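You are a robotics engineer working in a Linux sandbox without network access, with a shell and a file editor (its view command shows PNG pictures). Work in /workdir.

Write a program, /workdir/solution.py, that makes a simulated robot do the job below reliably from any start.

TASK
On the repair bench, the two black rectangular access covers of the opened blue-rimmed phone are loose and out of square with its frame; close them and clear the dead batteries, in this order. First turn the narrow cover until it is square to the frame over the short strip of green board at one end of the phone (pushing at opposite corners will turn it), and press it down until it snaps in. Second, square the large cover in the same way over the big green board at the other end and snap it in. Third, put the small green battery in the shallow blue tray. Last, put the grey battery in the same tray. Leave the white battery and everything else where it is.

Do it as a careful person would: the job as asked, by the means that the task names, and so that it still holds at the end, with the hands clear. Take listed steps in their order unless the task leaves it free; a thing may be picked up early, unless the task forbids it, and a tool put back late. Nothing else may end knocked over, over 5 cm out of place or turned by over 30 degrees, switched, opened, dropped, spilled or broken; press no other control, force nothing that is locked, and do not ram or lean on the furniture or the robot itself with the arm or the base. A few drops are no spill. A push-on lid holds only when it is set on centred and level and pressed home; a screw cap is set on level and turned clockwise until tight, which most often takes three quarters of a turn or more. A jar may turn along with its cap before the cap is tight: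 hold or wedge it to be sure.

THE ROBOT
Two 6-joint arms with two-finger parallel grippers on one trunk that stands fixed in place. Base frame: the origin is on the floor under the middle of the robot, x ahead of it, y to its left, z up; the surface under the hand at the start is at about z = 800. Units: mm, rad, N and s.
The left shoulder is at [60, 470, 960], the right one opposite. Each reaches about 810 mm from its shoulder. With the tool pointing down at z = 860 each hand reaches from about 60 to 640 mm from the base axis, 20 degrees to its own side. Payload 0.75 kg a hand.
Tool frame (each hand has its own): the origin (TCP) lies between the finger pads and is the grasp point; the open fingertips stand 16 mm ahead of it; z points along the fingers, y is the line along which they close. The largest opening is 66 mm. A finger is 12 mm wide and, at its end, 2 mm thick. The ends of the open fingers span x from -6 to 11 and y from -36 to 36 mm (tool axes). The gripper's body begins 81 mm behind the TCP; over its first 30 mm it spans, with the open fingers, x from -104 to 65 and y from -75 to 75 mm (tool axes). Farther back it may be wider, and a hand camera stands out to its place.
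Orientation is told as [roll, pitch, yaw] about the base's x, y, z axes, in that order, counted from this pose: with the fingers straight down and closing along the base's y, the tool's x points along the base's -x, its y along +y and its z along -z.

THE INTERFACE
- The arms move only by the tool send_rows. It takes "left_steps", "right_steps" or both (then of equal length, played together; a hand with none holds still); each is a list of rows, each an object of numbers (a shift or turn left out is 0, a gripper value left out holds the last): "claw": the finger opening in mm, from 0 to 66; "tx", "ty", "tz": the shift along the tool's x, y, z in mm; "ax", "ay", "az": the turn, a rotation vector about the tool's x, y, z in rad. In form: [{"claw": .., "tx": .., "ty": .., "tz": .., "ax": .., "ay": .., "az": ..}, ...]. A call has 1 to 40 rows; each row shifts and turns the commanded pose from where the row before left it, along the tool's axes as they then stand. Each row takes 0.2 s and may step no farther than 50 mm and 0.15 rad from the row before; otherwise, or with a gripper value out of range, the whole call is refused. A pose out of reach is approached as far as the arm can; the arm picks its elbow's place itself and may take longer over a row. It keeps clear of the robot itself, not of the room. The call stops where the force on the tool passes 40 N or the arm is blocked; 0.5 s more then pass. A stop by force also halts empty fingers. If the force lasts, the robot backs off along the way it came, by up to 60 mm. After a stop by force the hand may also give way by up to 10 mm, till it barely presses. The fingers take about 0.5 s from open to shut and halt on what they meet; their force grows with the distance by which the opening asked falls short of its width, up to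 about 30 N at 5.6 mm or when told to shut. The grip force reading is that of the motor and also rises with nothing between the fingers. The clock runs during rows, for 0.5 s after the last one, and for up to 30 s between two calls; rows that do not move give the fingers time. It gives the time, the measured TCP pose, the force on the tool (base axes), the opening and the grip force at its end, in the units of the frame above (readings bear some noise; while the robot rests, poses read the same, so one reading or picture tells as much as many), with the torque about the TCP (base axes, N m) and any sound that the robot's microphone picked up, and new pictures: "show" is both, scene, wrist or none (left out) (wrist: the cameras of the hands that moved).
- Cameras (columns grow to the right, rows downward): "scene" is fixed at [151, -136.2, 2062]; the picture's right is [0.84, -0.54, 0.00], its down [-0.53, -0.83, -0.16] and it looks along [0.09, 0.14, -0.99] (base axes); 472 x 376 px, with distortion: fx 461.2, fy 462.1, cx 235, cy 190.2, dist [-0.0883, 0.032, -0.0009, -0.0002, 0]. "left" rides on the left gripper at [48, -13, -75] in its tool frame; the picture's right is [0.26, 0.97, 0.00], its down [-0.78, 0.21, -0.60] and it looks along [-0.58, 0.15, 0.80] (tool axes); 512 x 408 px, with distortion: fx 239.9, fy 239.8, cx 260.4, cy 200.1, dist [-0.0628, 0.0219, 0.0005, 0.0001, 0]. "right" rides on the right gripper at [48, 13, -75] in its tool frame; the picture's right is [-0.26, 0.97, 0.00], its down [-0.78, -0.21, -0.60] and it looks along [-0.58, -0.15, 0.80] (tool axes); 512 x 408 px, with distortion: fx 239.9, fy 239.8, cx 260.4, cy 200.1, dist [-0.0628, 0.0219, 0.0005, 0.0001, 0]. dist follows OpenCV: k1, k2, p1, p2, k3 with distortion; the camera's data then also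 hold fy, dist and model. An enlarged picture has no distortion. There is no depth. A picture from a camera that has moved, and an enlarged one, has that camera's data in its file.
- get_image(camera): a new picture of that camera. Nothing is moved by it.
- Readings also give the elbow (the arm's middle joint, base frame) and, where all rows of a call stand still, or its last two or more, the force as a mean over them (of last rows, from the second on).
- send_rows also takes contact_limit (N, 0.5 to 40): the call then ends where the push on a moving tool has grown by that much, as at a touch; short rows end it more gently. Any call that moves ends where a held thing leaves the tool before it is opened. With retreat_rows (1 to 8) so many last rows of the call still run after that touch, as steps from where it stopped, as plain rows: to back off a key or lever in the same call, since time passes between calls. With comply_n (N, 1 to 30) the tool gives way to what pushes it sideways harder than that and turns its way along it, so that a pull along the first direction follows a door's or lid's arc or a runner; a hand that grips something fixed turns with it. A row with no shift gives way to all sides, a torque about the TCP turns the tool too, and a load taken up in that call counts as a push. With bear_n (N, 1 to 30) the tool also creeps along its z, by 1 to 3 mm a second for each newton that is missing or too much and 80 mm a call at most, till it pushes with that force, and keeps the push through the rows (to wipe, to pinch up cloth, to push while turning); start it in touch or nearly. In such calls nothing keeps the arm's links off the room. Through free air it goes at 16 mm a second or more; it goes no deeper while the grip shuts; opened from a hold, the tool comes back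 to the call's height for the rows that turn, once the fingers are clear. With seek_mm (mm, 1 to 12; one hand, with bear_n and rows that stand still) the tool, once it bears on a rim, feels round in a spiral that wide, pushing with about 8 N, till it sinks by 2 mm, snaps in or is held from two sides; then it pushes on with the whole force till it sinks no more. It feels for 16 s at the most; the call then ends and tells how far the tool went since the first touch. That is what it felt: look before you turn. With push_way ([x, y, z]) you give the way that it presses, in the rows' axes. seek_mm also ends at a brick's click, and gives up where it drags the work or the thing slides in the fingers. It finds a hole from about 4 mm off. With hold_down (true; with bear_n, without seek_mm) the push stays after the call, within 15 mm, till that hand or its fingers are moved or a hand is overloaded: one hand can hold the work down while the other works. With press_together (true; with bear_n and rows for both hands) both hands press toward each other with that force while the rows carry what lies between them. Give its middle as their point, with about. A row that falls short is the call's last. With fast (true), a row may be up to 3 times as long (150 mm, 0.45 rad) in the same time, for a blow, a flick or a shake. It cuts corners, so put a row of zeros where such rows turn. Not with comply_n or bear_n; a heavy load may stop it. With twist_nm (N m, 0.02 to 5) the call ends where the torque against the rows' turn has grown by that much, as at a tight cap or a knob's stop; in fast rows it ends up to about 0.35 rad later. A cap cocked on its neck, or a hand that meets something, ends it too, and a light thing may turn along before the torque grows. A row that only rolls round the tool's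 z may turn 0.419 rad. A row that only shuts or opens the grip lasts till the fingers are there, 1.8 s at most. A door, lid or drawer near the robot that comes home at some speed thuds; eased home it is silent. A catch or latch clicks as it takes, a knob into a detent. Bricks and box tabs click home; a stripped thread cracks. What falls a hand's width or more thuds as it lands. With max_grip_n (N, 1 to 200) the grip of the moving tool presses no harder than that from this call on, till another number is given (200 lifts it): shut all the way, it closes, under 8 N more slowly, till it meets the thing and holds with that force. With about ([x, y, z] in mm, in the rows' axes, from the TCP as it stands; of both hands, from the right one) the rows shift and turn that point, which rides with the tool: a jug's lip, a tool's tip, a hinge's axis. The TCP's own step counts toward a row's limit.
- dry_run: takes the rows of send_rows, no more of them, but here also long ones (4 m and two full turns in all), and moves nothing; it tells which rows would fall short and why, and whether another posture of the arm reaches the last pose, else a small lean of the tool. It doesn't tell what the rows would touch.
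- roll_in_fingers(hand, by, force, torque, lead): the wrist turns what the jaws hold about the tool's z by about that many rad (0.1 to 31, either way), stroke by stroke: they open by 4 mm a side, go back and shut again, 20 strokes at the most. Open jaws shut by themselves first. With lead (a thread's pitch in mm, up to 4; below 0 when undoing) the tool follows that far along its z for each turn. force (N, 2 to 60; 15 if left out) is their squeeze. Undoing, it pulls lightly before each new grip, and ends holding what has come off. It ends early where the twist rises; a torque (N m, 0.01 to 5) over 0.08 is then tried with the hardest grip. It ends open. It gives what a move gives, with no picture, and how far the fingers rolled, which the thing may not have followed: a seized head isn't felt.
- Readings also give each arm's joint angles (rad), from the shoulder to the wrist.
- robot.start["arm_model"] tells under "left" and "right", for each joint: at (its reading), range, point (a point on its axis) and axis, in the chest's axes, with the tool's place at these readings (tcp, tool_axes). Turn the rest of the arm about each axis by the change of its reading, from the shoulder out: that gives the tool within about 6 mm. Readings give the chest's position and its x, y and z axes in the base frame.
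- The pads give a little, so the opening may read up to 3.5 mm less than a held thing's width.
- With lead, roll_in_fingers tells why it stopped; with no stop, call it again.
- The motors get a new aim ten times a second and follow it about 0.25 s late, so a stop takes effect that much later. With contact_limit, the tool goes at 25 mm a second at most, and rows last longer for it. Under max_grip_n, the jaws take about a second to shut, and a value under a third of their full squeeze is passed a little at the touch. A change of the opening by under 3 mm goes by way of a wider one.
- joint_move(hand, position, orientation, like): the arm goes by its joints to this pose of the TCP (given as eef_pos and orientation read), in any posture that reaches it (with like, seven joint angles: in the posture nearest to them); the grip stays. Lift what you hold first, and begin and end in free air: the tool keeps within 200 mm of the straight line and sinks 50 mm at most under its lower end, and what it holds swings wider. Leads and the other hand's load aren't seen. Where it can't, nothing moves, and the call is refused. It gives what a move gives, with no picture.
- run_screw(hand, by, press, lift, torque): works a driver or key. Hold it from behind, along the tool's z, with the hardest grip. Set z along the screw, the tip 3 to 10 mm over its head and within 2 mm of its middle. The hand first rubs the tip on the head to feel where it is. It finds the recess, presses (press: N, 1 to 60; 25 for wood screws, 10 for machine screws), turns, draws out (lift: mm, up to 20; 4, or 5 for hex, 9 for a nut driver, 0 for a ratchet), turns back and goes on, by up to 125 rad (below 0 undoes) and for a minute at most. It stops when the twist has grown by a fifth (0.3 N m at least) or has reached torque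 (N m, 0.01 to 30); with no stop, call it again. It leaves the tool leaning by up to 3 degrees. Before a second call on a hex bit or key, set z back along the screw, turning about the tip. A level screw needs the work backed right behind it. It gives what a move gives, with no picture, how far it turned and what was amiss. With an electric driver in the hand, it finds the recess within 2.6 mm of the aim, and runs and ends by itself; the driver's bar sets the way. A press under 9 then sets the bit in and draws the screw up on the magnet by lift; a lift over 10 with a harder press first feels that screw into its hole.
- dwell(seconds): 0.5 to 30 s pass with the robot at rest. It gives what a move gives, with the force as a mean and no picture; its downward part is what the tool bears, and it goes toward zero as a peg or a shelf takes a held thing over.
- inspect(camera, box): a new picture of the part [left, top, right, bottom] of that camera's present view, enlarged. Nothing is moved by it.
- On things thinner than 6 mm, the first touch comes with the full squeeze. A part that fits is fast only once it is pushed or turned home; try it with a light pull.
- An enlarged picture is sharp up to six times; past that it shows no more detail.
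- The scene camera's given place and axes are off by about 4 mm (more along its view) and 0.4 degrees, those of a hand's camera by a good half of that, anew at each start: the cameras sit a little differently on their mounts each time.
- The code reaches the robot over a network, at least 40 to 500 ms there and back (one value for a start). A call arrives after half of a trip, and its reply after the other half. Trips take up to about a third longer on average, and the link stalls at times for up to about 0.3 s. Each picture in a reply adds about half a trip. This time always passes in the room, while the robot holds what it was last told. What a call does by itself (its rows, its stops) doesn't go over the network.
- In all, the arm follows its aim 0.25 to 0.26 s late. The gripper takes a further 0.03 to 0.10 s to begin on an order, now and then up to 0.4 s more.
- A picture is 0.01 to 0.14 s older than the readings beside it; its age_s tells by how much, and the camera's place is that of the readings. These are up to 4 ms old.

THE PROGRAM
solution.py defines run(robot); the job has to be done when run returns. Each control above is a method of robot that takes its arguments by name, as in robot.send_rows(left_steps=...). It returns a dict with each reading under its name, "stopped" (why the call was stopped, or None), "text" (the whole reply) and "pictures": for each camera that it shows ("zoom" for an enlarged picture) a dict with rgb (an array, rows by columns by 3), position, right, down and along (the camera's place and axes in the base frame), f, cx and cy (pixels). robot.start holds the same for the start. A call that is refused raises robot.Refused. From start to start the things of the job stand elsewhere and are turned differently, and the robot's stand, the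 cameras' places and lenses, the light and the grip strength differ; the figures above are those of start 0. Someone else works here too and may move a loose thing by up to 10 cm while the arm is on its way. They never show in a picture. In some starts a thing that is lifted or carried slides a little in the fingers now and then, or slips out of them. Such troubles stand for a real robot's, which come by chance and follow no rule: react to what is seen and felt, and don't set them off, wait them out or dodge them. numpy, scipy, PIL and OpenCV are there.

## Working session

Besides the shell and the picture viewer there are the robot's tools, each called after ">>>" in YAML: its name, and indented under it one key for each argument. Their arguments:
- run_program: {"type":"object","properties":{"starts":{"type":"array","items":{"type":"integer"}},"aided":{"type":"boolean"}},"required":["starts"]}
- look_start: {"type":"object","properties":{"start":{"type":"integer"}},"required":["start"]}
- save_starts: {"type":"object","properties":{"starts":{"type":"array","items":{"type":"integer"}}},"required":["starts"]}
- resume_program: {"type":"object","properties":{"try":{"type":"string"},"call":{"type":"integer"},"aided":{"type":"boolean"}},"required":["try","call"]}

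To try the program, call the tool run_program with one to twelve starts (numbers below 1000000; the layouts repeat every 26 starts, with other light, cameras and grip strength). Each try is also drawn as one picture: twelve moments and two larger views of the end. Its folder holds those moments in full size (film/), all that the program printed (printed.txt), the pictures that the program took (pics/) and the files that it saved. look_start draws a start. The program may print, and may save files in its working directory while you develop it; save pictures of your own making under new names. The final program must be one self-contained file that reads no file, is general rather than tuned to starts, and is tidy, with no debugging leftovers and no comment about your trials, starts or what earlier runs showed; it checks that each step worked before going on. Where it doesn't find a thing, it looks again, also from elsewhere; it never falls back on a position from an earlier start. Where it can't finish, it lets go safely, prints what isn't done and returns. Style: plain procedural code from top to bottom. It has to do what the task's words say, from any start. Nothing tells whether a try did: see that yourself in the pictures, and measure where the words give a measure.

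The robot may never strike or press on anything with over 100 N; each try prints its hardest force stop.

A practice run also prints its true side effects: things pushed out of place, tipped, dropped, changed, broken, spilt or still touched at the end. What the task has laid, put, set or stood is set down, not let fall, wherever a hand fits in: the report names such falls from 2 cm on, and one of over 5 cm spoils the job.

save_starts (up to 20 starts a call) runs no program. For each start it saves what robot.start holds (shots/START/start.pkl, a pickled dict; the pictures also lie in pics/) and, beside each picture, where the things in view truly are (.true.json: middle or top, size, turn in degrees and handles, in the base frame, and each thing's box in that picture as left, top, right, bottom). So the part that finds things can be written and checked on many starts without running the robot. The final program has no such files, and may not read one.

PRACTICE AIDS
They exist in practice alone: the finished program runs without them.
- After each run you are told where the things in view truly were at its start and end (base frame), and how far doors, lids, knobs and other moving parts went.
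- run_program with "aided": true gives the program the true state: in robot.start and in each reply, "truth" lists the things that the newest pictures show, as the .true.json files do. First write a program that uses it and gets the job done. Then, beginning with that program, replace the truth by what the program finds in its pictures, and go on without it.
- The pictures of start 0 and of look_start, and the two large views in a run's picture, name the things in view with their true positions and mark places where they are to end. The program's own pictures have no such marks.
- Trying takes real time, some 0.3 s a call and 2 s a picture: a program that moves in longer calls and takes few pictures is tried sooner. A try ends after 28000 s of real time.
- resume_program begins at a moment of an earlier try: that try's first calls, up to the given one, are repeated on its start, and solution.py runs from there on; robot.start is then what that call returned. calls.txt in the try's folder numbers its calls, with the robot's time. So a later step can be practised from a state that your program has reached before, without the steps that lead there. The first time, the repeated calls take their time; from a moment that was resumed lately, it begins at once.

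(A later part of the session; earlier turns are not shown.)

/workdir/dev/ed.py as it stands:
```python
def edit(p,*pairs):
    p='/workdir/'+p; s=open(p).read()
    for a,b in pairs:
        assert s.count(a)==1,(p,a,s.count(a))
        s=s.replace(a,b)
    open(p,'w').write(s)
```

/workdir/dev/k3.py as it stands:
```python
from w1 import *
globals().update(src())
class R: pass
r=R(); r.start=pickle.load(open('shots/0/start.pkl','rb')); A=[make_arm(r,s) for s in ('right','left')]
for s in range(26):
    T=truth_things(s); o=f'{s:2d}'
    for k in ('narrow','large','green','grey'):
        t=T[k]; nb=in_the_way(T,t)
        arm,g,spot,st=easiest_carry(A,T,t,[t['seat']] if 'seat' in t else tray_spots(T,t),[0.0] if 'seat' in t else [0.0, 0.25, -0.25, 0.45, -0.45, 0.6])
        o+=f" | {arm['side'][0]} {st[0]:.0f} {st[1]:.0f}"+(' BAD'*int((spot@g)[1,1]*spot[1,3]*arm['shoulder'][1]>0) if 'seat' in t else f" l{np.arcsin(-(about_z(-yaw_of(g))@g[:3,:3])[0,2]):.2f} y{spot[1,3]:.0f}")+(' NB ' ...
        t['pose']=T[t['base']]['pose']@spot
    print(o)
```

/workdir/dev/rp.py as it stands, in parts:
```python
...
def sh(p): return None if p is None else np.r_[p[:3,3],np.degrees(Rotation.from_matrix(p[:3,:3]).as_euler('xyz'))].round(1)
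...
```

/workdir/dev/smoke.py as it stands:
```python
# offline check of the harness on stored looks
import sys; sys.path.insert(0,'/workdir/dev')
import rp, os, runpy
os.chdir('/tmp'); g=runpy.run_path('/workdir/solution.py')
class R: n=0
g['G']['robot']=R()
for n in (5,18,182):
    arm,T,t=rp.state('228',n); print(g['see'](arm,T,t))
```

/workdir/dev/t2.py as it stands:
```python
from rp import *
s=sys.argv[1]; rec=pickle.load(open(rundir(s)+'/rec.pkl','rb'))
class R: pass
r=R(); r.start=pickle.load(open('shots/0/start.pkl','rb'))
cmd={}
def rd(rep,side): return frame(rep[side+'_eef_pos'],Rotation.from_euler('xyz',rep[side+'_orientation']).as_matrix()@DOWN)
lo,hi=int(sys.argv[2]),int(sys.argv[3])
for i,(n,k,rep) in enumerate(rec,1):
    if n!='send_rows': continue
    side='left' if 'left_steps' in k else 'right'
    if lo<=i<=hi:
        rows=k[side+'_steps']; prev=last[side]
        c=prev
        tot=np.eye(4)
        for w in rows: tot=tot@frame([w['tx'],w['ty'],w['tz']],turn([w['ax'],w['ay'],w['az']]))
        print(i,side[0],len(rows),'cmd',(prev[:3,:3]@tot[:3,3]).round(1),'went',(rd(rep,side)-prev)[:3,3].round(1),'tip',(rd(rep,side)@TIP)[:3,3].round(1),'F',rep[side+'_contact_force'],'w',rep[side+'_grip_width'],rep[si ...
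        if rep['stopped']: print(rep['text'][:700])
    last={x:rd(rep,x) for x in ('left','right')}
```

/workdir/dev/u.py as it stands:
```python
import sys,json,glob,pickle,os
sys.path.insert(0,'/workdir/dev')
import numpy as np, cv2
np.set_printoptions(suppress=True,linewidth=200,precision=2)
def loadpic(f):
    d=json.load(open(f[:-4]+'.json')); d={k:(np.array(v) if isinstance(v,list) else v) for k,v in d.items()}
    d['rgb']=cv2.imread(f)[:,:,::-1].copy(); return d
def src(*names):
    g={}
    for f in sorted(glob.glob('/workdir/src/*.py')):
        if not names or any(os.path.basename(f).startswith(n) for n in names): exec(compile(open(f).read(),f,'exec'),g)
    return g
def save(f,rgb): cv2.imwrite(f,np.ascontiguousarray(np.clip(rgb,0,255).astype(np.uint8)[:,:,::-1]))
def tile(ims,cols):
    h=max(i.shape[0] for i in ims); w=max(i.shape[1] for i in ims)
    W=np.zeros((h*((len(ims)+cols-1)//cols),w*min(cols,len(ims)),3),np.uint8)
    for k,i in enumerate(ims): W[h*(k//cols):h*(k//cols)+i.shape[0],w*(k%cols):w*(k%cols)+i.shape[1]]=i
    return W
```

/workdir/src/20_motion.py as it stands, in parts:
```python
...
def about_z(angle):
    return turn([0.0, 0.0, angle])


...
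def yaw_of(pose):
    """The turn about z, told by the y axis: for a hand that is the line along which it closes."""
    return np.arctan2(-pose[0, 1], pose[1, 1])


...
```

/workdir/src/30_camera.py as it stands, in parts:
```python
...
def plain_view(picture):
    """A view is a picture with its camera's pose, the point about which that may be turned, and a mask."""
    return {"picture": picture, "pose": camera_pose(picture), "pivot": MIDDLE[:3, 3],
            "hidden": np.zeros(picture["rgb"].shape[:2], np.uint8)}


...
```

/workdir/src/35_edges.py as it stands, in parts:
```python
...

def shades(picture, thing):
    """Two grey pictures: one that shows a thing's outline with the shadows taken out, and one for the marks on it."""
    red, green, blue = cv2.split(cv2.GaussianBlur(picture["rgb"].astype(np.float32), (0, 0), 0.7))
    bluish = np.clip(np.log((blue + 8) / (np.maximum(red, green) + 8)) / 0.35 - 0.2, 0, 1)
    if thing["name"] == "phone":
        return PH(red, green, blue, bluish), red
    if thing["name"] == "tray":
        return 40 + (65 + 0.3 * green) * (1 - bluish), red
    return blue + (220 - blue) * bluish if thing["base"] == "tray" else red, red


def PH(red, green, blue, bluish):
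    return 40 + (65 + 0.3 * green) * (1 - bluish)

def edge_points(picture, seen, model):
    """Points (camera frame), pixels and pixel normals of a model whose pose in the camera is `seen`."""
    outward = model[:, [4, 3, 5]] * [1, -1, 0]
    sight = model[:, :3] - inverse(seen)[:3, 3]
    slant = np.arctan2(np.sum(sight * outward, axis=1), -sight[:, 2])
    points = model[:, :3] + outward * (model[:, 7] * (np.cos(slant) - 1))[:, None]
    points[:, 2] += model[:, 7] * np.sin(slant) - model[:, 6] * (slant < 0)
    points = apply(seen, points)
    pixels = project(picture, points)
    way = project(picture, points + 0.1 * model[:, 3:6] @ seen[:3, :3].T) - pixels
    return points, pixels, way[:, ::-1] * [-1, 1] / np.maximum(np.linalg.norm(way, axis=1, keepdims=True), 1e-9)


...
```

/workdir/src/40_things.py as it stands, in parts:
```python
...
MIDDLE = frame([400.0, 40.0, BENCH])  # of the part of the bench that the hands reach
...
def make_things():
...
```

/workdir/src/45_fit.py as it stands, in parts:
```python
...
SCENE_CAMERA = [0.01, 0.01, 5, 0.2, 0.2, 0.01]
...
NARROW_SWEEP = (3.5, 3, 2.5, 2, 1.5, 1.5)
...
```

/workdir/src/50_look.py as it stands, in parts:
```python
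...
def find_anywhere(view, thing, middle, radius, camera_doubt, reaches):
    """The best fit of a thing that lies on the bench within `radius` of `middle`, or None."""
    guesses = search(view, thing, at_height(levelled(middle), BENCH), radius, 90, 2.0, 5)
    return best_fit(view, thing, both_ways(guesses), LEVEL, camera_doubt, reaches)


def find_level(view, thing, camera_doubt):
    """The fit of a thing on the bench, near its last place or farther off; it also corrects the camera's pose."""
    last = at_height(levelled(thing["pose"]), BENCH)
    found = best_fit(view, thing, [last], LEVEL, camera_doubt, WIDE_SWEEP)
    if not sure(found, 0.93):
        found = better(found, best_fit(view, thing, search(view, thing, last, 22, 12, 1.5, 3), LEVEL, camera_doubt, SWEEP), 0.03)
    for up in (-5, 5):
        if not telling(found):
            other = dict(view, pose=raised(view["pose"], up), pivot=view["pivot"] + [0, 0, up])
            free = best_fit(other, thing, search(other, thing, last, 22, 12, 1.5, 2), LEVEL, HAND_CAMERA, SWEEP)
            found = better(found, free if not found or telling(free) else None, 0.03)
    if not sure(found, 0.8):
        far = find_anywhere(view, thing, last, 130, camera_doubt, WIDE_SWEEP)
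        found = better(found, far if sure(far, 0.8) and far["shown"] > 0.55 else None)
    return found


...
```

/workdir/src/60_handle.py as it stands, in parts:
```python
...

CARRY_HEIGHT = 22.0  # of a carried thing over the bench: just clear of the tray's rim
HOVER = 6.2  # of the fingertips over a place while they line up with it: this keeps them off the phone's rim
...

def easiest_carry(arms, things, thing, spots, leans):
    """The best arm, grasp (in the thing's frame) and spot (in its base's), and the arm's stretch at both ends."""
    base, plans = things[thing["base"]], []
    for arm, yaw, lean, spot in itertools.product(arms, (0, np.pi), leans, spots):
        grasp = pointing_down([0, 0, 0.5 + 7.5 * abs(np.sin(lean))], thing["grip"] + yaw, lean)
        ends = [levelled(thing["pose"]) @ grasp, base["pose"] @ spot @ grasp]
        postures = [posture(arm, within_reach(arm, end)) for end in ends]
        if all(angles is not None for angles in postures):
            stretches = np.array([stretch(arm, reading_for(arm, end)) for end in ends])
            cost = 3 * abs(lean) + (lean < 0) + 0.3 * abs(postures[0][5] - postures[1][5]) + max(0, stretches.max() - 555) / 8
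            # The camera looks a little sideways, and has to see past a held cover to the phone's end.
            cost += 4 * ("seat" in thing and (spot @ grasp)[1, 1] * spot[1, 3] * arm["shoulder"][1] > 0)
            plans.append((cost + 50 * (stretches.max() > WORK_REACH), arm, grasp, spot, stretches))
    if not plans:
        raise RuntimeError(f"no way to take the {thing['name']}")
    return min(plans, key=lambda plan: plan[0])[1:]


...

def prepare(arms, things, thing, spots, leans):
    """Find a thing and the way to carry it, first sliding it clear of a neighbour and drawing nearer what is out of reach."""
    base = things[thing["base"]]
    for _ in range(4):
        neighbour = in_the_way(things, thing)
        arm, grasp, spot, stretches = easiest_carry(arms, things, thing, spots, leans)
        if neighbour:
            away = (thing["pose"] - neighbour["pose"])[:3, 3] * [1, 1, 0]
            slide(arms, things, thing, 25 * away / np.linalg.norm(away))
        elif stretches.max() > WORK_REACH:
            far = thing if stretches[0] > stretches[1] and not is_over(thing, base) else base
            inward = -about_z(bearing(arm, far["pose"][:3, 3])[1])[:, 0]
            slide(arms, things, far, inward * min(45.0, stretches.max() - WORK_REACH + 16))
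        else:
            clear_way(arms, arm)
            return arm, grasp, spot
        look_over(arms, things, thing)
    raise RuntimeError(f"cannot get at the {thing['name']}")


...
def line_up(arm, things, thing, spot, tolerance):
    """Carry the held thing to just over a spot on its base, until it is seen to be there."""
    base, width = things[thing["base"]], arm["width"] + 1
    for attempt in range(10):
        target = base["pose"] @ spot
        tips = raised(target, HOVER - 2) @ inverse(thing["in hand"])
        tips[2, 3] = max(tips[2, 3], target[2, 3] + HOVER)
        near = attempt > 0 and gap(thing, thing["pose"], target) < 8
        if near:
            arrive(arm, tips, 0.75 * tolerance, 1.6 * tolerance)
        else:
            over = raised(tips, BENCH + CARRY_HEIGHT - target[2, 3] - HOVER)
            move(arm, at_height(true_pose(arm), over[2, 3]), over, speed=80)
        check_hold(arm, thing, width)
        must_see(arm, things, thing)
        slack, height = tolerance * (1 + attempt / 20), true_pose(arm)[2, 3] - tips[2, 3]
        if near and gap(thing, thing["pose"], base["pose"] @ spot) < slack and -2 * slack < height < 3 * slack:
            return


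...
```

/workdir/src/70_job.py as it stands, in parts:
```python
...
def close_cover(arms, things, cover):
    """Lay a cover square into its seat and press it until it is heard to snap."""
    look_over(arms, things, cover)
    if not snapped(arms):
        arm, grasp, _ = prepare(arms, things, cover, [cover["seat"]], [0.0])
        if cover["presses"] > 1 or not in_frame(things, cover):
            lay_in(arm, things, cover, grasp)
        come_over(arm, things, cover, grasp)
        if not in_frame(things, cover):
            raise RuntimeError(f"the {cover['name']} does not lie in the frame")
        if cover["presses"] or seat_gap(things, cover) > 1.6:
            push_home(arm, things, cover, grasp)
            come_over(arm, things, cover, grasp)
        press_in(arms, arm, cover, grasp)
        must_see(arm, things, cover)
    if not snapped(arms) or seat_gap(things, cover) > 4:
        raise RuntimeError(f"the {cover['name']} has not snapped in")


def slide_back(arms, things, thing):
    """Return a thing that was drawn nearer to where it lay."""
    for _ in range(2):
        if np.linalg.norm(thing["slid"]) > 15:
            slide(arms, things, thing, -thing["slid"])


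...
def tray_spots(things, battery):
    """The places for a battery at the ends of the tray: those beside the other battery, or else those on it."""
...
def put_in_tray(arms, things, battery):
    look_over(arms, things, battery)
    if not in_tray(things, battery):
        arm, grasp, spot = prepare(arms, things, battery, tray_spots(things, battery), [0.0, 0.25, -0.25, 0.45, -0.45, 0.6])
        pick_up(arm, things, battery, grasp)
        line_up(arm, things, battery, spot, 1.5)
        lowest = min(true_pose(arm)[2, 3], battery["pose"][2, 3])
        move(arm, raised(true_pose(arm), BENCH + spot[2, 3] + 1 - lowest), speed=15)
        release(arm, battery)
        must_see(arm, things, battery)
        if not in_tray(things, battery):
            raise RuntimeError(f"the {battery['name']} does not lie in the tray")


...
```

```bash
cd /workdir && python3 - <<'E'
s=open('src/35_edges.py').read(); a=s.index('def shades('); b=s.index('def edge_points')
s=s[:a]+'''def shades(picture, thing):
    """Two grey pictures: one that shows a thing's outline with the shadows taken out, and one for the marks on it."""
    red, green, blue = cv2.split(cv2.GaussianBlur(picture["rgb"].astype(np.float32), (0, 0), 0.7))
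    if thing["name"] == "phone":
        return 20 + (70 + 0.3 * red) * np.clip(0.9 - 1.3 * np.log((blue + 8) / (red + 8)), 0, 1), red
    bluish = np.clip(np.log((blue + 8) / (np.maximum(red, green) + 8)) / 0.35 - 0.2, 0, 1)
    if thing["name"] == "tray":
        return 40 + (65 + 0.3 * green) * (1 - bluish), red
    return blue + (220 - blue) * bluish if thing["base"] == "tray" else red, red


'''+s[b:]
open('src/35_edges.py','w').write(s)
E
cat dev/w1.py | head -40; cat > dev/sv.py <<'E'
# survey regression on the zoom pictures of all runs
from rp import *
T=make_things()
for d in sorted(glob.glob('/workdir/runs/0[12]*')):
    z=sorted(glob.glob(d+'/pics/*zoom.png'))
    if not z or int(os.path.basename(d)[:3])<19: continue
    v=plain_view(loadpic(z[0])); o=os.path.basename(d)
    for k in ('phone','tray','green','grey'):
        r=find_anywhere(v,T[k],MIDDLE,380,SCENE_CAMERA,NARROW_SWEEP); o+=' | '+('%.2f %.2f %s'%(r['match'],r['colour'],sh(r['pose'])[[0,1,5]].round()) if r else 'NONE')
    print(o)
E
python3 dev/sv.py
```

```text
from u import *
import time
globals().update(src('1','2','3','4'))
from list import load
KEY={'phone':'blue opened phone','narrow':'speaker cover','large':'board cover','green':'old green battery','grey':'worn grey battery','tray':'shallow blue tray'}
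def truth_things(s):
    T=make_things(); th=load(s)
    for k,n in KEY.items():
        t=th[n]; T[k]['pose']=frame(t['centre'][:2]+[t['foot_top_z'][0]],about_z(np.radians(t['yaw'])))
    return T
def chroma(view,thing,seen):
    o=[]
    for points,colour in thing['patches']:
        points=apply(seen,points); rgb=np.log(sample(view["picture"]["rgb"], project(view["picture"], points))[in_view(view, points)] + 5.0)
        o+=list(np.median(rgb[:,1:]-rgb[:,:1],axis=0)) if len(rgb)>12 else [np.nan]*2
    return o
if __name__=='__main__':
  C={}
  for s in range(26):
    st=pickle.load(open(f'shots/{s}/start.pkl','rb')); T=truth_things(s)
    for cam in ('scene','left','right'):
        v=plain_view(st['pictures'][cam])
        for k in ('phone','green','grey','tray'):
            t=T[k]; cd=SCENE_CAMERA if cam=='scene' else [0.01,0.01,5,2,2,0.01]
            g=search(v,t,t['pose'],25,6,2)
            if not g: continue
            r=fit(v,t,g[0],LEVEL,cd,(4,3,2,1.5,1.5))
            if r['match']>0.85 and r['shown']>0.9: C.setdefault((k,cam=='scene'),[]).append(chroma(v,t,inverse(r['camera'])@r['pose'])+chroma(v,t,inverse(r['camera'])@r['pose']@HALF_TURN)[2:])
  for k in sorted(C):
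    a=np.array(C[k]); print(k,len(a)); print(np.nanpercentile(a,[0,10,50,90,100],axis=0))
019_start104 | 0.80 0.08 [ 372. -148.  -90.] | 1.00 0.04 [466.  68.   5.] | 0.92 0.16 [ 287.  -20. -111.] | 1.00 0.05 [324. 168. -10.]
019_start106 | 0.80 0.06 [ 430. -126. -133.] | 0.98 0.07 [458. 118. -82.] | 1.00 0.08 [ 321.  128. -164.] | 0.98 0.04 [363. 233. -91.]
020_start130 | 0.81 0.05 [ 376. -144.  -90.] | 1.00 0.07 [471.  73.   5.] | 0.96 0.07 [ 290.  -16. -111.] | 1.00 0.06 [326. 173. -10.]
020_start140 | 0.80 0.12 [ 317. -115.   96.] | 1.00 0.04 [402.  51.  -9.] | 1.00 0.08 [257.  18. 167.] | 1.00 0.08 [301. 198. -75.]
020_start146 | 0.81 0.06 [ 313. -136. -163.] | 1.00 0.07 [417.  65.  -5.] | 0.99 0.08 [ 296.   -4. -179.] | 1.00 0.06 [282. 225. -77.]
020_start151 | 0.82 0.04 [ 340. -100. -127.] | 0.99 0.05 [474.  63.  90.] | 1.00 0.07 [354.  21.  -4.] | 0.91 0.03 [285. 217. -13.]
021_start208 | 0.80 0.21 [ 368. -143.  -90.] | 1.00 0.03 [459.  73.   6.] | 0.92 0.29 [ 282.  -16. -110.] | 1.00 0.16 [317. 172. -10.]
021_start210 | 0.74 0.20 [ 429. -111. -133.] | 0.96 0.08 [460. 133. -82.] | 1.00 0.15 [ 322.  144. -164.] | 0.98 0.15 [364. 250. -92.]
022_start12 | 0.79 0.06 [ 450. -185.  -29.] | 1.00 0.05 [499.  16.   1.] | 0.98 0.08 [364.  15. 121.] | 1.00 0.06 [387. 193.  69.]
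022_start23 | 0.81 0.06 [ 472. -146.  -77.] | 1.00 0.07 [518.  29.   4.] | 1.00 0.02 [378. -18.  21.] | 1.00 0.06 [488. 194.  91.]
022_start8 | 0.79 0.15 [ 359. -187.  127.] | 0.86 0.05 [468.   9.  91.] | 0.99 0.14 [333. -43. 117.] | 1.00 0.07 [302.  62.  -2.]
023_start219 | 0.80 0.04 [ 484.  -78. -168.] | 0.94 0.05 [528. 101.  -5.] | 1.00 0.08 [ 341.   55. -101.] | 1.00 0.05 [395. 192. -27.]
023_start223 | 0.81 0.13 [ 502. -122.  -40.] | 0.99 0.08 [375.  79. -21.] | 1.00 0.15 [376. -61. -90.] | 1.00 0.08 [ 482.  222. -165.]
023_start227 | 0.81 0.06 [442. -79. -19.] | 1.00 0.07 [458. 113.  71.] | 1.00 0.07 [292.  10. 138.] | 1.00 0.04 [343. 288. 137.]
023_start228 | 0.80 0.08 [ 460. -123.   -9.] | 1.00 0.07 [472. 189.  88.] | 1.00 0.07 [341.  40. -85.] | 0.99 0.09 [ 296.  125. -161.]
024_start19 | 0.66 0.21 [449. -71. -18.] | 1.00 0.03 [462. 122.  71.] | 0.96 0.35 [298.  18. 139.] | 0.98 0.23 [348. 297. 138.]
025_start261 | 0.75 0.11 [464. -94.  18.] | 1.00 0.07 [518. 117.  86.] | 1.00 0.16 [349.  58.  -1.] | 1.00 0.08 [ 360.  212. -135.]
025_start262 | 0.81 0.06 [ 435. -122. -132.] | 0.98 0.08 [462. 120. -82.] | 1.00 0.12 [ 324.  132. -164.] | 0.99 0.04 [365. 237. -91.]
025_start264 | 0.82 0.05 [427. -78.  27.] | 1.00 0.08 [476. 112.   2.] | 1.00 0.06 [ 291.   20. -110.] | 0.88 0.06 [279. 214.  39.]
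025_start271 | 0.81 0.09 [ 486.  -80. -168.] | 0.95 0.06 [529.  99.  -4.] | 1.00 0.06 [ 341.   53. -101.] | 1.00 0.07 [393. 190. -26.]
026_start287 | 0.72 0.09 [460. -93.  18.] | 1.00 0.08 [513. 118.  86.] | 1.00 0.14 [346.  59.  -1.] | 1.00 0.04 [ 357.  211. -135.]
026_start288 | 0.80 0.17 [ 431. -120. -134.] | 0.97 0.08 [461. 123. -83.] | 1.00 0.25 [ 325.  136. -164.] | 1.00 0.11 [368. 241. -92.]
026_start290 | 0.82 0.06 [430. -89.  27.] | 0.80 0.05 [478. 103.   2.] | 1.00 0.08 [ 294.   10. -110.] | 0.86 0.04 [282. 206.  39.]
026_start297 | 0.79 0.08 [ 482.  -75. -168.] | 0.95 0.05 [523. 107.  -4.] | 1.00 0.19 [ 337.   58. -100.] | 1.00 0.05 [389. 196. -26.]
```

```bash
cd /workdir && sed -i 's/free if not found or telling(free) else None/free if telling(free) or not found and sure(free, 0.75) else None/' src/50_look.py && python3 dev/t2.py 297 8 12; python3 dev/t2.py 297 18 21;  python3 dev/t2.py 297 193 196; python3 dev/t2.py 297 201 204; python3 dev/t2.py 287 37 40;  python3 dev/t2.py 287 156 159; E='s/x/x/' W=200 dev/lg 297 190 207 | grep -o 'err.*'
```

```text
8 r 9 cmd [ 13.2  16.7 -38.7] went [ 11.5  14.7 -38.6] tip [483.  -79.7 819.3] F [14.9, 14.8, -5.2] w 22.4 0.1 t 24.2
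9 r 6 cmd [ -4.9  -4.7 -46.7] went [  3.    2.3 -14.4] tip [486.2 -77.2 805. ] F [0.1, 1.1, 11.0] w 22.4 0.1 t 26.2
10 r 11 cmd [-29.9 -26.6  20.9] went [-32.2 -29.8   0. ] tip [ 454.1 -106.9  805. ] F [13.2, 13.0, -1.8] w 22.4 0.1 t 29.3
11 r 4 cmd [ 5.7  5.5 30. ] went [ 2.4  0.7 19.1] tip [ 456.5 -106.1  824.1] F [4.8, 3.5, -6.5] w 22.4 0.0 t 30.9
12 r 2 cmd [-1.3  1.3 37.1] went [-1.2  0.2 36.4] tip [ 455.2 -106.   860.5] F [0.6, -0.1, -8.6] w 66.2 0.1 t 32.1
18 r 7 cmd [ -4.    7.1 -59.6] went [  1.4   8.  -36.4] tip [465.7 -97.2 822. ] F [-0.1, -0.5, 4.6] w 22.4 0.0 t 44.0
19 r 5 cmd [ -0.2  -0.2 -24. ] went [  0.5   0.7 -18. ] tip [466.3 -96.5 803.9] F [3.7, 2.7, 10.2] w 22.4 0.0 t 45.8
20 r 7 cmd [-16.8 -17.9  21.3] went [-19.8 -18.1   0. ] tip [ 446.6 -114.5  803.9] F [16.7, 16.6, -1.7] w 22.4 0.0 t 48.1
21 r 4 cmd [ 5.   4.4 26. ] went [ 1.2  0.6 15.9] tip [ 447.8 -113.9  819.8] F [-0.2, -0.7, -8.9] w 22.4 0.2 t 49.8
193 r 11 cmd [ -2.5   2.5 -27.1] went [ -5.4   2.6 -45.9] tip [ 452.1 -106.5  820. ] F [14.2, 13.2, -5.6] w 21.7 0.1 t 445.9
194 r 6 cmd [ -4.5  -4.1 -42. ] went [  1.5   1.  -15.2] tip [ 453.8 -105.3  804.8] F [-2.1, -1.0, 11.7] w 21.7 0.0 t 448.0
195 r 11 cmd [40.8 31.6  8.5] went [38.4 30.   1.4] tip [492.2 -75.2 806.2] F [-13.7, -12.1, 2.6] w 21.7 0.0 t 451.0
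196 r 4 cmd [ 5.1  4.6 45.6] went [ 1.   0.5 16.9] tip [493.1 -74.9 823.1] F [-0.1, 0.4, -9.2] w 21.7 0.0 t 452.6
201 r 11 cmd [ -3.   -0.8 -27.7] went [ -5.7  -3.1 -47.1] tip [468.  -95.2 818.4] F [14.1, 14.5, -5.2] w 22.4 0.0 t 461.3
202 r 5 cmd [ -3.7  -4.9 -42.7] went [  1.9   1.1 -13.5] tip [470.1 -93.9 805. ] F [-1.2, -0.3, 10.9] w 22.4 0.7 t 463.2
203 r 7 cmd [25.9 19.   8.5] went [22.5 16.3  0.1] tip [492.6 -77.7 805.1] F [-14.1, -12.1, 2.5] w 22.2 0.0 t 465.4
204 r 4 cmd [ 4.7  3.7 44.3] went [ 0.9  0.3 16.4] tip [493.4 -77.5 821.5] F [-0.4, 0.2, -8.3] w 22.2 0.0 t 467.0
37 r 6 cmd [ -5.3  -4.3 -57.8] went [ -0.9  -0.9 -32.6] tip [ 459.5 -105.3  823.9] F [3.9, 3.8, 6.3] w 22.5 0.0 t 75.7
38 r 5 cmd [  1.8  -2.2 -24. ] went [  2.4  -2.1 -20.1] tip [ 462.  -107.5  803.8] F [9.4, 9.0, 14.3] w 22.4 0.0 t 77.4
39 r 6 cmd [-14.9  -9.3  20.1] went [-15.7 -12.7   0. ] tip [ 446.5 -120.2  803.7] F [20.7, 17.8, -1.4] w 22.5 0.0 t 79.3
40 r 4 cmd [ 5.6  4.6 28.5] went [ 0.2  0.4 16.1] tip [ 446.6 -119.9  819.8] F [-2.3, -2.0, -10.0] w 22.5 0.1 t 80.8
156 l 13 cmd [ -4.   -0.9 -30.7] went [ -2.4   1.4 -28.6] tip [485.6 133.7 823.6] F [14.6, -10.3, -4.6] w 22.2 0.0 t 307.3
157 l 6 cmd [ -4.2   3.8 -43.4] went [  2.1  -1.7 -17.2] tip [488.  132.  806.4] F [2.7, -0.7, 10.9] w 22.2 0.1 t 309.3
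158 l 9 cmd [ 39.8 -17.5   6.3] went [ 35.2 -17.1   0.2] tip [523.2 114.8 806.6] F [-16.9, 10.1, 3.8] w 22.2 0.2 t 311.9
159 l 4 cmd [ 5.6 -3.2 45.5] went [ 2.3 -0.4 16.9] tip [525.5 114.5 823.5] F [-0.3, 0.4, -8.8] w 22.2 0.0 t 313.4
err [-1 -0.3 -1.2] 
err [-1.2 -0.5 -1.5] 
err [-1 -0.1 -1.5] 
err [-0.9 -0.5 -1.5] 
```

```bash
cd /workdir && python3 - <<'E'
import sys; sys.path.insert(0,'dev')
from ed import edit
edit('src/70_job.py',('[cover["seat"]], [0.0])','[cover["seat"]], [0.0, 0.12, -0.12, 0.24, -0.24, 0.36, -0.36])'))
edit('src/60_handle.py',('target[2, 3] + HOVER)','target[2, 3] + HOVER + 5 * abs(tips[2, 0]))'))
edit('dev/k3.py',("[0.0] if 'seat' in t","[0.0, 0.12, -0.12, 0.24, -0.24, 0.36, -0.36] if 'seat' in t"),("(' BAD'*int(","(f' l{np.arcsin(-(about_z(-yaw_of(g))@g[:3,:3])[0,2]):.2f}'+' BAD'*int("))
E
python3 dev/k3.py | cut -d'|' -f1-3 | sed 's/ l-0.00//g' | paste - - 
```

```text
 0 | r 426 416 | r 485 487 	 1 | r 528 521 | r 549 527 l-0.24 
 2 | r 518 519 | r 494 443 l0.36 	 3 | r 540 554 | r 477 473 
 4 | r 506 491 l0.12 | r 557 536 l-0.12 	 5 | r 510 529 | r 417 422 
 6 | r 458 461 | r 468 453 	 7 | r 540 557 | r 446 458 BAD 
 8 | r 466 484 | r 367 374 	 9 | r 472 453 | r 553 562 l-0.12 
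10 | r 427 456 l0.24 | r 426 420 	11 | r 582 556 l-0.36 | r 536 553 
12 | r 447 429 | r 549 534 	13 | r 506 517 | r 443 460 
14 | r 423 404 | r 524 515 	15 | r 517 498 | r 547 598 l-0.36 FAR 
16 | r 457 470 | r 380 397 	17 | r 452 437 | r 528 526 
18 | r 434 430 l0.24 | r 497 482 	19 | r 511 495 | r 537 570 l-0.36 
20 | r 503 489 | r 546 549 l-0.24 	21 | r 468 472 | r 454 470 BAD 
22 | r 478 460 | r 573 566 	23 | r 496 480 | r 581 577 
24 | r 536 556 | r 432 444 	25 | r 492 489 | r 514 522 
```

```bash
cd /workdir && python3 - <<'E'
import sys; sys.path.insert(0,'dev')
from ed import edit
edit('src/70_job.py',('[cover["seat"]], [0.0, 0.12, -0.12, 0.24, -0.24, 0.36, -0.36])','[cover["seat"]])'),
('tray_spots(things, battery), [0.0, 0.25, -0.25, 0.45, -0.45, 0.6])','tray_spots(things, battery))'))
edit('src/60_handle.py',('def easiest_carry(arms, things, thing, spots, leans):','def easiest_carry(arms, things, thing, spots):'),
('(0, np.pi), leans, spots','(0, np.pi), LEANS, spots'),
('def prepare(arms, things, thing, spots, leans):','def prepare(arms, things, thing, spots):'),
('easiest_carry(arms, things, thing, spots, leans)\n','easiest_carry(arms, things, thing, spots)\n'),
('cost = 3 * abs(lean) + (lean < 0) + 0.3 * abs(postures[0][5] - postures[1][5]) + max(0, stretches.max() - 555) / 8',
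 'cost = 6 * abs(lean) + 0.4 * (lean < 0) + 0.3 * abs(postures[0][5] - postures[1][5]) + max(0, stretches.max() - 555) / 10'),
('cost += 4 * ("seat"','cost += 1.5 * ("seat"'),
('''CARRY_HEIGHT = 22.0''','''LEANS = np.arange(-4, 6) * 0.12  # of the fingers: leaning brings the wrist nearer to the shoulder
CARRY_HEIGHT = 22.0'''))
s=open('dev/k3.py').read(); a=s.index(",[0.0, 0.12"); b=s.index("\n",a); s=s[:a]+")"+s[b:]; open('dev/k3.py','w').write(s)
E
time python3 dev/k3.py | sed 's/ l-0.00//g; s/ l0.00//g'
```

```text
 0 | r 426 416 | r 485 487 | l 539 542 y-38 | l 366 544 l0.24 y24
 1 | r 528 521 | r 549 527 l-0.24 | l 512 554 y-38 | l 455 557 l0.24 y24
 2 | r 518 519 | r 509 525 BAD | l 433 513 y-38 | l 386 549 y24
 3 | r 540 554 | r 477 473 | l 547 551 y-38 | l 354 558 l0.24 y24
 4 | r 506 491 l0.12 | r 557 536 l-0.12 | l 518 534 y38 | l 377 552 l0.12 y-22
 5 | r 510 529 | r 417 422 | l 517 552 y38 | l 457 556 l0.24 y-24
 6 | r 458 461 | r 468 453 | l 465 548 l0.12 y38 | l 449 556 l0.36 y-24
 7 | r 540 557 | r 446 458 BAD | l 413 485 y38 | l 368 537 y-24
 8 | r 466 484 | r 367 374 | l 510 551 l-0.36 y-38 | l 394 562 l0.48 y22
 9 | r 472 453 | r 553 562 l-0.12 | l 549 436 y-38 | l 367 471 y22
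10 | r 427 456 l0.24 | r 426 420 | l 494 522 y-38 | l 369 557 y22
11 | r 582 556 l-0.36 | r 536 553 | l 468 551 l0.24 y-38 | l 462 549 l0.36 y22
12 | r 447 429 | r 549 534 | l 476 557 l-0.36 y38 | l 549 562 l0.60 y-24
13 | r 506 517 | r 443 460 | l 481 486 y-38 | l 351 539 y22
14 | r 423 404 | r 524 515 | l 501 454 y-38 | l 412 513 y22
15 | r 517 498 | r 597 605 l-0.12 FAR | r 478 546 l-0.24 y-38 | l 498 502 y24
16 | r 457 470 | r 380 397 | l 527 514 y38 | l 333 555 y-22
17 | r 452 437 | r 528 526 | l 479 562 y38 | l 380 556 l0.12 y-22
18 | r 485 487 BAD | r 497 482 | l 462 549 y38 | l 294 504 y-22
19 | r 511 495 | r 537 570 l-0.36 | l 516 498 y-38 | l 335 552 y22
20 | r 503 489 | r 546 549 l-0.24 | l 515 537 y38 | l 419 484 y-22
21 | r 468 472 | r 454 470 BAD | l 540 554 y-38 | l 315 562 l0.24 y22
22 | r 478 460 | r 573 566 | l 480 562 y-38 | l 387 552 l0.36 y24
23 | r 496 480 | r 581 577 | l 567 568 l0.24 y38 | l 408 560 l0.60 y-24
24 | r 536 556 | r 432 444 | l 427 552 y38 | l 287 501 y-24
25 | r 492 489 | r 514 522 | l 512 548 y38 | l 391 553 l-0.12 y-22
real	1m18.375s
user	1m17.602s
sys	0m0.157s
```

```bash
cd /workdir && sed -i 's/if np.linalg.norm(thing\["slid"\]) > 15:/if np.linalg.norm(thing["slid"]) > 32:/; s/    for _ in range(2):\n        if np.linalg.norm/XX/' src/70_job.py && dev/mk dev/none.py && python3 dev/smoke.py
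```

```text
True
True
True
```

>>> run_program:
  starts: [313,323,327,331,324,322]

```text
start 313: the program ran to its end; ended at 336 s after 155 calls; force stops 0; side effects: none; picture: runs/027_start313/film.png
truly, at the start (base frame, mm): blue opened phone middle [460.0, -101.0, 804.0], turned 18.0 degrees; old green battery middle [345.0, 51.0, 802.0], turned -1.0 degrees; shallow blue tray middle [513.0, 109.0, 806.0], turned -94.0 degrees; worn grey battery middle [356.0, 205.0, 802.0], turned -135.0 degrees; board cover middle [458.0, -45.0, 809.0], turned 84.0 degrees; speaker cover middle [476.0, -147.0, 806.0], turned -16.0 degrees; board brush middle [670.0, 305.0, 807.0], turned -90.0 degrees
truly, at the end (base frame, mm): blue opened phone middle [460.0, -100.0, 804.0], turned 19.0 degrees; old green battery middle [473.0, 109.0, 806.0], turned -5.0 degrees; shallow blue tray middle [513.0, 108.0, 806.0], turned -94.0 degrees; worn grey battery middle [534.0, 106.0, 806.0], turned -95.0 degrees; red probe lead middle [548.0, 559.0, 802.0]; black probe lead middle [576.0, 560.0, 802.0]; speaker cover middle [482.0, -163.0, 805.0], turned 19.0 degrees; new white battery middle [650.0, -270.0, 806.0], turned -90.0 degrees; board brush middle [670.0, 305.0, 807.0], turned -90.0 degrees; silver phone middle [690.0, -455.0, 804.0], turned -87.0 degrees; replacement display middle [690.0, -365.0, 801.0], turned -90.0 degrees; board cover middle [444.0, -56.0, 805.0], turned 19.0 degrees
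truly, parts that move: tool drawer slides from 0 (shut) to 340 (open) mm: 0 at the start, 0 to 0 on the way, 0 at the end
All done.

start 323: the program ran to its end; ended at 263 s after 130 calls; force stops 0; side effects: none; picture: runs/027_start323/film.png
truly, at the start (base frame, mm): blue opened phone middle [484.0, -81.0, 804.0], turned -168.0 degrees; old green battery middle [339.0, 51.0, 802.0], turned -101.0 degrees; shallow blue tray middle [525.0, 98.0, 806.0], turned 176.0 degrees; worn grey battery middle [392.0, 188.0, 802.0], turned -27.0 degrees; speaker cover middle [473.0, -33.0, 806.0], turned 157.0 degrees; board cover middle [479.0, -138.0, 809.0], turned -102.0 degrees
truly, at the end (base frame, mm): blue opened phone middle [484.0, -80.0, 804.0], turned -168.0 degrees; old green battery middle [528.0, 136.0, 806.0], turned -94.0 degrees; shallow blue tray middle [525.0, 98.0, 806.0], turned 176.0 degrees; worn grey battery middle [523.0, 77.0, 806.0], turned -94.0 degrees; red probe lead middle [548.0, 609.0, 802.0]; black probe lead middle [576.0, 610.0, 802.0]; board cover middle [494.0, -127.0, 805.0], turned -168.0 degrees; board brush middle [670.0, 355.0, 807.0], turned -90.0 degrees; silver phone middle [690.0, -405.0, 804.0], turned -87.0 degrees; blue cleaning cloth middle [694.0, -518.0, 801.0]; replacement display middle [690.0, -315.0, 801.0], turned -90.0 degrees; new white battery middle [650.0, -220.0, 806.0], turned -90.0 degrees
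truly, parts that move: tool drawer slides from 0 (shut) to 340 (open) mm: 0 at the start, 0 to 0 on the way, 0 at the end
All done.

start 327: the program ran to its end; ended at 333 s after 175 calls; force stops 0; side effects: none; picture: runs/027_start327/film.png
truly, at the start (base frame, mm): blue opened phone middle [503.0, -128.0, 804.0], turned -40.0 degrees; old green battery middle [376.0, -66.0, 802.0], turned -91.0 degrees; shallow blue tray middle [377.0, 73.0, 806.0], turned -21.0 degrees; worn grey battery middle [483.0, 217.0, 802.0], turned -165.0 degrees; speaker cover middle [472.0, -166.0, 806.0], turned -74.0 degrees; board cover middle [550.0, -97.0, 809.0], turned 26.0 degrees; new white battery middle [650.0, -270.0, 806.0], turned -90.0 degrees; long tweezers middle [689.0, -153.0, 807.0], turned -88.0 degrees; full glue tube middle [698.0, -205.0, 812.0], turned -90.0 degrees; brass precision screwdriver middle [685.0, -129.0, 809.0], turned -94.0 degrees; board brush middle [670.0, 305.0, 807.0], turned -90.0 degrees; blue back cover middle [695.0, 50.0, 805.0], turned -93.0 degrees; work board middle [715.0, -100.0, 802.0], turned -90.0 degrees; replacement display middle [690.0, -365.0, 801.0], turned -90.0 degrees; iron cord middle [757.0, 203.0, 807.0]
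truly, at the end (base frame, mm): blue opened phone middle [480.0, -138.0, 804.0], turned -39.0 degrees; old green battery middle [365.0, 37.0, 806.0], turned -111.0 degrees; shallow blue tray middle [380.0, 72.0, 806.0], turned -21.0 degrees; worn grey battery middle [386.0, 96.0, 806.0], turned 159.0 degrees; red probe lead middle [548.0, 559.0, 802.0]; speaker cover middle [439.0, -190.0, 805.0], turned -39.0 degrees; black probe lead middle [576.0, 560.0, 802.0]; new white battery middle [650.0, -270.0, 806.0], turned -90.0 degrees; silver phone middle [690.0, -455.0, 804.0], turned -87.0 degrees; replacement display middle [690.0, -365.0, 801.0], turned -90.0 degrees; board brush middle [670.0, 305.0, 807.0], turned -90.0 degrees; board cover middle [509.0, -101.0, 805.0], turned -38.0 degrees; blue cleaning cloth middle [694.0, -568.0, 801.0]
truly, parts that move: tool drawer slides from 0 (shut) to 340 (open) mm: 0 at the start, 0 to 0 on the way, 0 at the end
Setback: the large cover has not snapped in.
Setback: the left hand was stopped: stopped in row 9 (left hand): the held thing left the tool; the commanded pose is now the measured one.
All done.

start 331: the program ran to its end; ended at 1009 s after 381 calls; force stops 0; side effects: none; picture: runs/027_start331/film.png
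truly, at the start (base frame, mm): blue opened phone middle [442.0, -73.0, 804.0], turned -18.0 degrees; old green battery middle [291.0, 15.0, 802.0], turned 139.0 degrees; shallow blue tray middle [454.0, 120.0, 806.0], turned -109.0 degrees; worn grey battery middle [340.0, 294.0, 802.0], turned 138.0 degrees; speaker cover middle [427.0, -120.0, 806.0], turned -53.0 degrees; board cover middle [475.0, -27.0, 809.0], turned 47.0 degrees; long tweezers middle [639.0, -103.0, 807.0], turned -88.0 degrees; new white battery middle [600.0, -220.0, 806.0], turned -90.0 degrees; brass precision screwdriver middle [635.0, -79.0, 809.0], turned -94.0 degrees; full glue tube middle [648.0, -155.0, 812.0], turned -90.0 degrees; work board middle [665.0, -50.0, 802.0], turned -90.0 degrees; blue back cover middle [645.0, 100.0, 805.0], turned -93.0 degrees; board brush middle [620.0, 355.0, 807.0], turned -90.0 degrees; iron cord middle [707.0, 253.0, 807.0]; replacement display middle [640.0, -315.0, 801.0], turned -90.0 degrees; orange opening pick middle [749.0, -107.0, 804.0], turned -70.0 degrees
truly, at the end (base frame, mm): blue opened phone middle [484.0, -90.0, 806.0], turned -19.0 degrees; old green battery middle [432.0, 115.0, 806.0], turned 150.0 degrees; shallow blue tray middle [427.0, 110.0, 806.0], turned -118.0 degrees; worn grey battery middle [390.0, 189.0, 831.0], turned 154.0 degrees; red probe lead middle [498.0, 609.0, 802.0]; black probe lead middle [526.0, 610.0, 802.0]; speaker cover middle [462.0, -152.0, 806.0], turned -20.0 degrees; board brush middle [620.0, 355.0, 807.0], turned -90.0 degrees; silver phone middle [640.0, -405.0, 804.0], turned -87.0 degrees; tool drawer middle [437.0, 511.0, 669.0], slid to 0.0 (shut 0.0, open 340.0); replacement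 display middle [640.0, -315.0, 801.0], turned -90.0 degrees; blue cleaning cloth middle [644.0, -518.0, 801.0]; new white battery middle [600.0, -220.0, 806.0], turned -90.0 degrees
truly, parts that move: tool drawer slides from 0 (shut) to 340 (open) mm: 0 at the start, 0 to 0 on the way, 0 at the end; display drawer slides from 0 (shut) to 340 (open) mm: 0 at the start, 0 to 0 on the way, 0 at the end
Setback: the right hand was stopped: stopped in row 6 (right hand): the held thing left the tool; the commanded pose is now the measured one.
Setback: the large cover does not lie in the frame.
Setback: lost sight of the green battery.
Setback: the left hand was stopped: stopped in row 11 (left hand): the held thing left the tool; the commanded pose is now the measured one.
Setback: the left hand was stopped: stopped in row 9 (left hand): the held thing left the tool; the commanded pose is now the measured one.
Setback: the grey battery is not in the fingers.
Setback: cannot find the grey battery or the tray.
Setback: cannot find the grey battery or the tray.
Setback: cannot find the grey battery or the tray.
Setback: cannot find the grey battery or the tray.
Setback: cannot find the grey battery or the tray.
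Not done: grey battery

start 324: the program ran to its end; ended at 227 s after 122 calls; force stops 0; side effects: none; picture: runs/027_start324/film.png
truly, at the start (base frame, mm): blue opened phone middle [451.0, -182.0, 804.0], turned -29.0 degrees; old green battery middle [365.0, 16.0, 802.0], turned 121.0 degrees; shallow blue tray middle [499.0, 17.0, 806.0], turned 1.0 degrees; worn grey battery middle [388.0, 193.0, 802.0], turned 69.0 degrees; speaker cover middle [428.0, -225.0, 806.0], turned -63.0 degrees; board cover middle [492.0, -143.0, 809.0], turned 37.0 degrees; long tweezers middle [689.0, -203.0, 807.0], turned -88.0 degrees; brass precision screwdriver middle [685.0, -179.0, 809.0], turned -94.0 degrees; new white battery middle [650.0, -320.0, 806.0], turned -90.0 degrees; blue back cover middle [695.0, 0.0, 805.0], turned -93.0 degrees; work board middle [715.0, -150.0, 802.0], turned -90.0 degrees; full glue tube middle [698.0, -255.0, 812.0], turned -90.0 degrees
truly, at the end (base frame, mm): blue opened phone middle [451.0, -182.0, 804.0], turned -29.0 degrees; old green battery middle [498.0, 55.0, 806.0], turned 91.0 degrees; shallow blue tray middle [499.0, 17.0, 806.0], turned 1.0 degrees; worn grey battery middle [498.0, -8.0, 806.0], turned -180.0 degrees; speaker cover middle [419.0, -240.0, 805.0], turned -29.0 degrees; red probe lead middle [548.0, 509.0, 802.0]; black probe lead middle [576.0, 510.0, 802.0]; board cover middle [474.0, -141.0, 805.0], turned -29.0 degrees; new white battery middle [650.0, -320.0, 806.0], turned -90.0 degrees; replacement display middle [690.0, -415.0, 801.0], turned -90.0 degrees; silver phone middle [690.0, -505.0, 804.0], turned -87.0 degrees; board brush middle [670.0, 255.0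, 807.0], turned -90.0 degrees
truly, parts that move: tool drawer slides from 0 (shut) to 340 (open) mm: 0 at the start, 0 to 0 on the way, 0 at the end
All done.

start 322: the program ran to its end; ended at 399 s after 179 calls; force stops 0; side effects: none; picture: runs/027_start322/film.png
truly, at the start (base frame, mm): blue opened phone middle [321.0, -113.0, 804.0], turned 95.0 degrees; old green battery middle [262.0, 20.0, 802.0], turned 167.0 degrees; shallow blue tray middle [404.0, 52.0, 806.0], turned 171.0 degrees; worn grey battery middle [306.0, 199.0, 802.0], turned -75.0 degrees; board cover middle [265.0, -102.0, 809.0], turned 161.0 degrees; speaker cover middle [370.0, -108.0, 806.0], turned 61.0 degrees; board brush middle [570.0, 255.0, 807.0], turned -90.0 degrees; long tweezers middle [589.0, -203.0, 807.0], turned -88.0 degrees; blue back cover middle [595.0, 0.0, 805.0], turned -93.0 degrees; brass precision screwdriver middle [585.0, -179.0, 809.0], turned -94.0 degrees; work board middle [615.0, -150.0, 802.0], turned -90.0 degrees; iron cord middle [657.0, 153.0, 807.0]
truly, at the end (base frame, mm): blue opened phone middle [318.0, -114.0, 804.0], turned 96.0 degrees; old green battery middle [410.0, 88.0, 806.0], turned -100.0 degrees; shallow blue tray middle [404.0, 52.0, 806.0], turned 171.0 degrees; worn grey battery middle [401.0, 30.0, 806.0], turned -99.0 degrees; red probe lead middle [448.0, 509.0, 802.0]; black probe lead middle [476.0, 510.0, 802.0]; new white battery middle [550.0, -320.0, 806.0], turned -90.0 degrees; replacement display middle [590.0, -415.0, 801.0], turned -90.0 degrees; silver phone middle [590.0, -505.0, 804.0], turned -87.0 degrees; tool drawer middle [387.0, 411.0, 669.0], slid to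 0.0 (shut 0.0, open 340.0); board brush middle [570.0, 255.0, 807.0], turned -90.0 degrees; full glue tube middle [598.0, -255.0, 812.0], turned -90.0 degrees; board cover middle [271.0, -119.0, 805.0], turned 96.0 degrees; multimeter dial middle [652.0, 550.0, 835.0], turned to 0.0 degrees (shut 0.0, open 60.0); speaker cover middle [384.0, -107.0, 805.0], turned 97.0 degrees; long tweezers middle [589.0, -203.0, 807.0], turned -88.0 degrees
truly, parts that move: tool drawer slides from 0 (shut) to 340 (open) mm: 0 at the start, 0 to 0 on the way, 0 at the end; multimeter dial turns from 0 (shut) to 60 (open) degrees: 0 at the start, 0 to 0 on the way, 0 at the end
Setback: the right hand was stopped: stopped in row 10 (right hand): the held thing left the tool; the commanded pose is now the measured one.
Setback: the left hand was stopped: stopped in row 15 (left hand): the held thing left the tool; the commanded pose is now the measured one.
All done.
```

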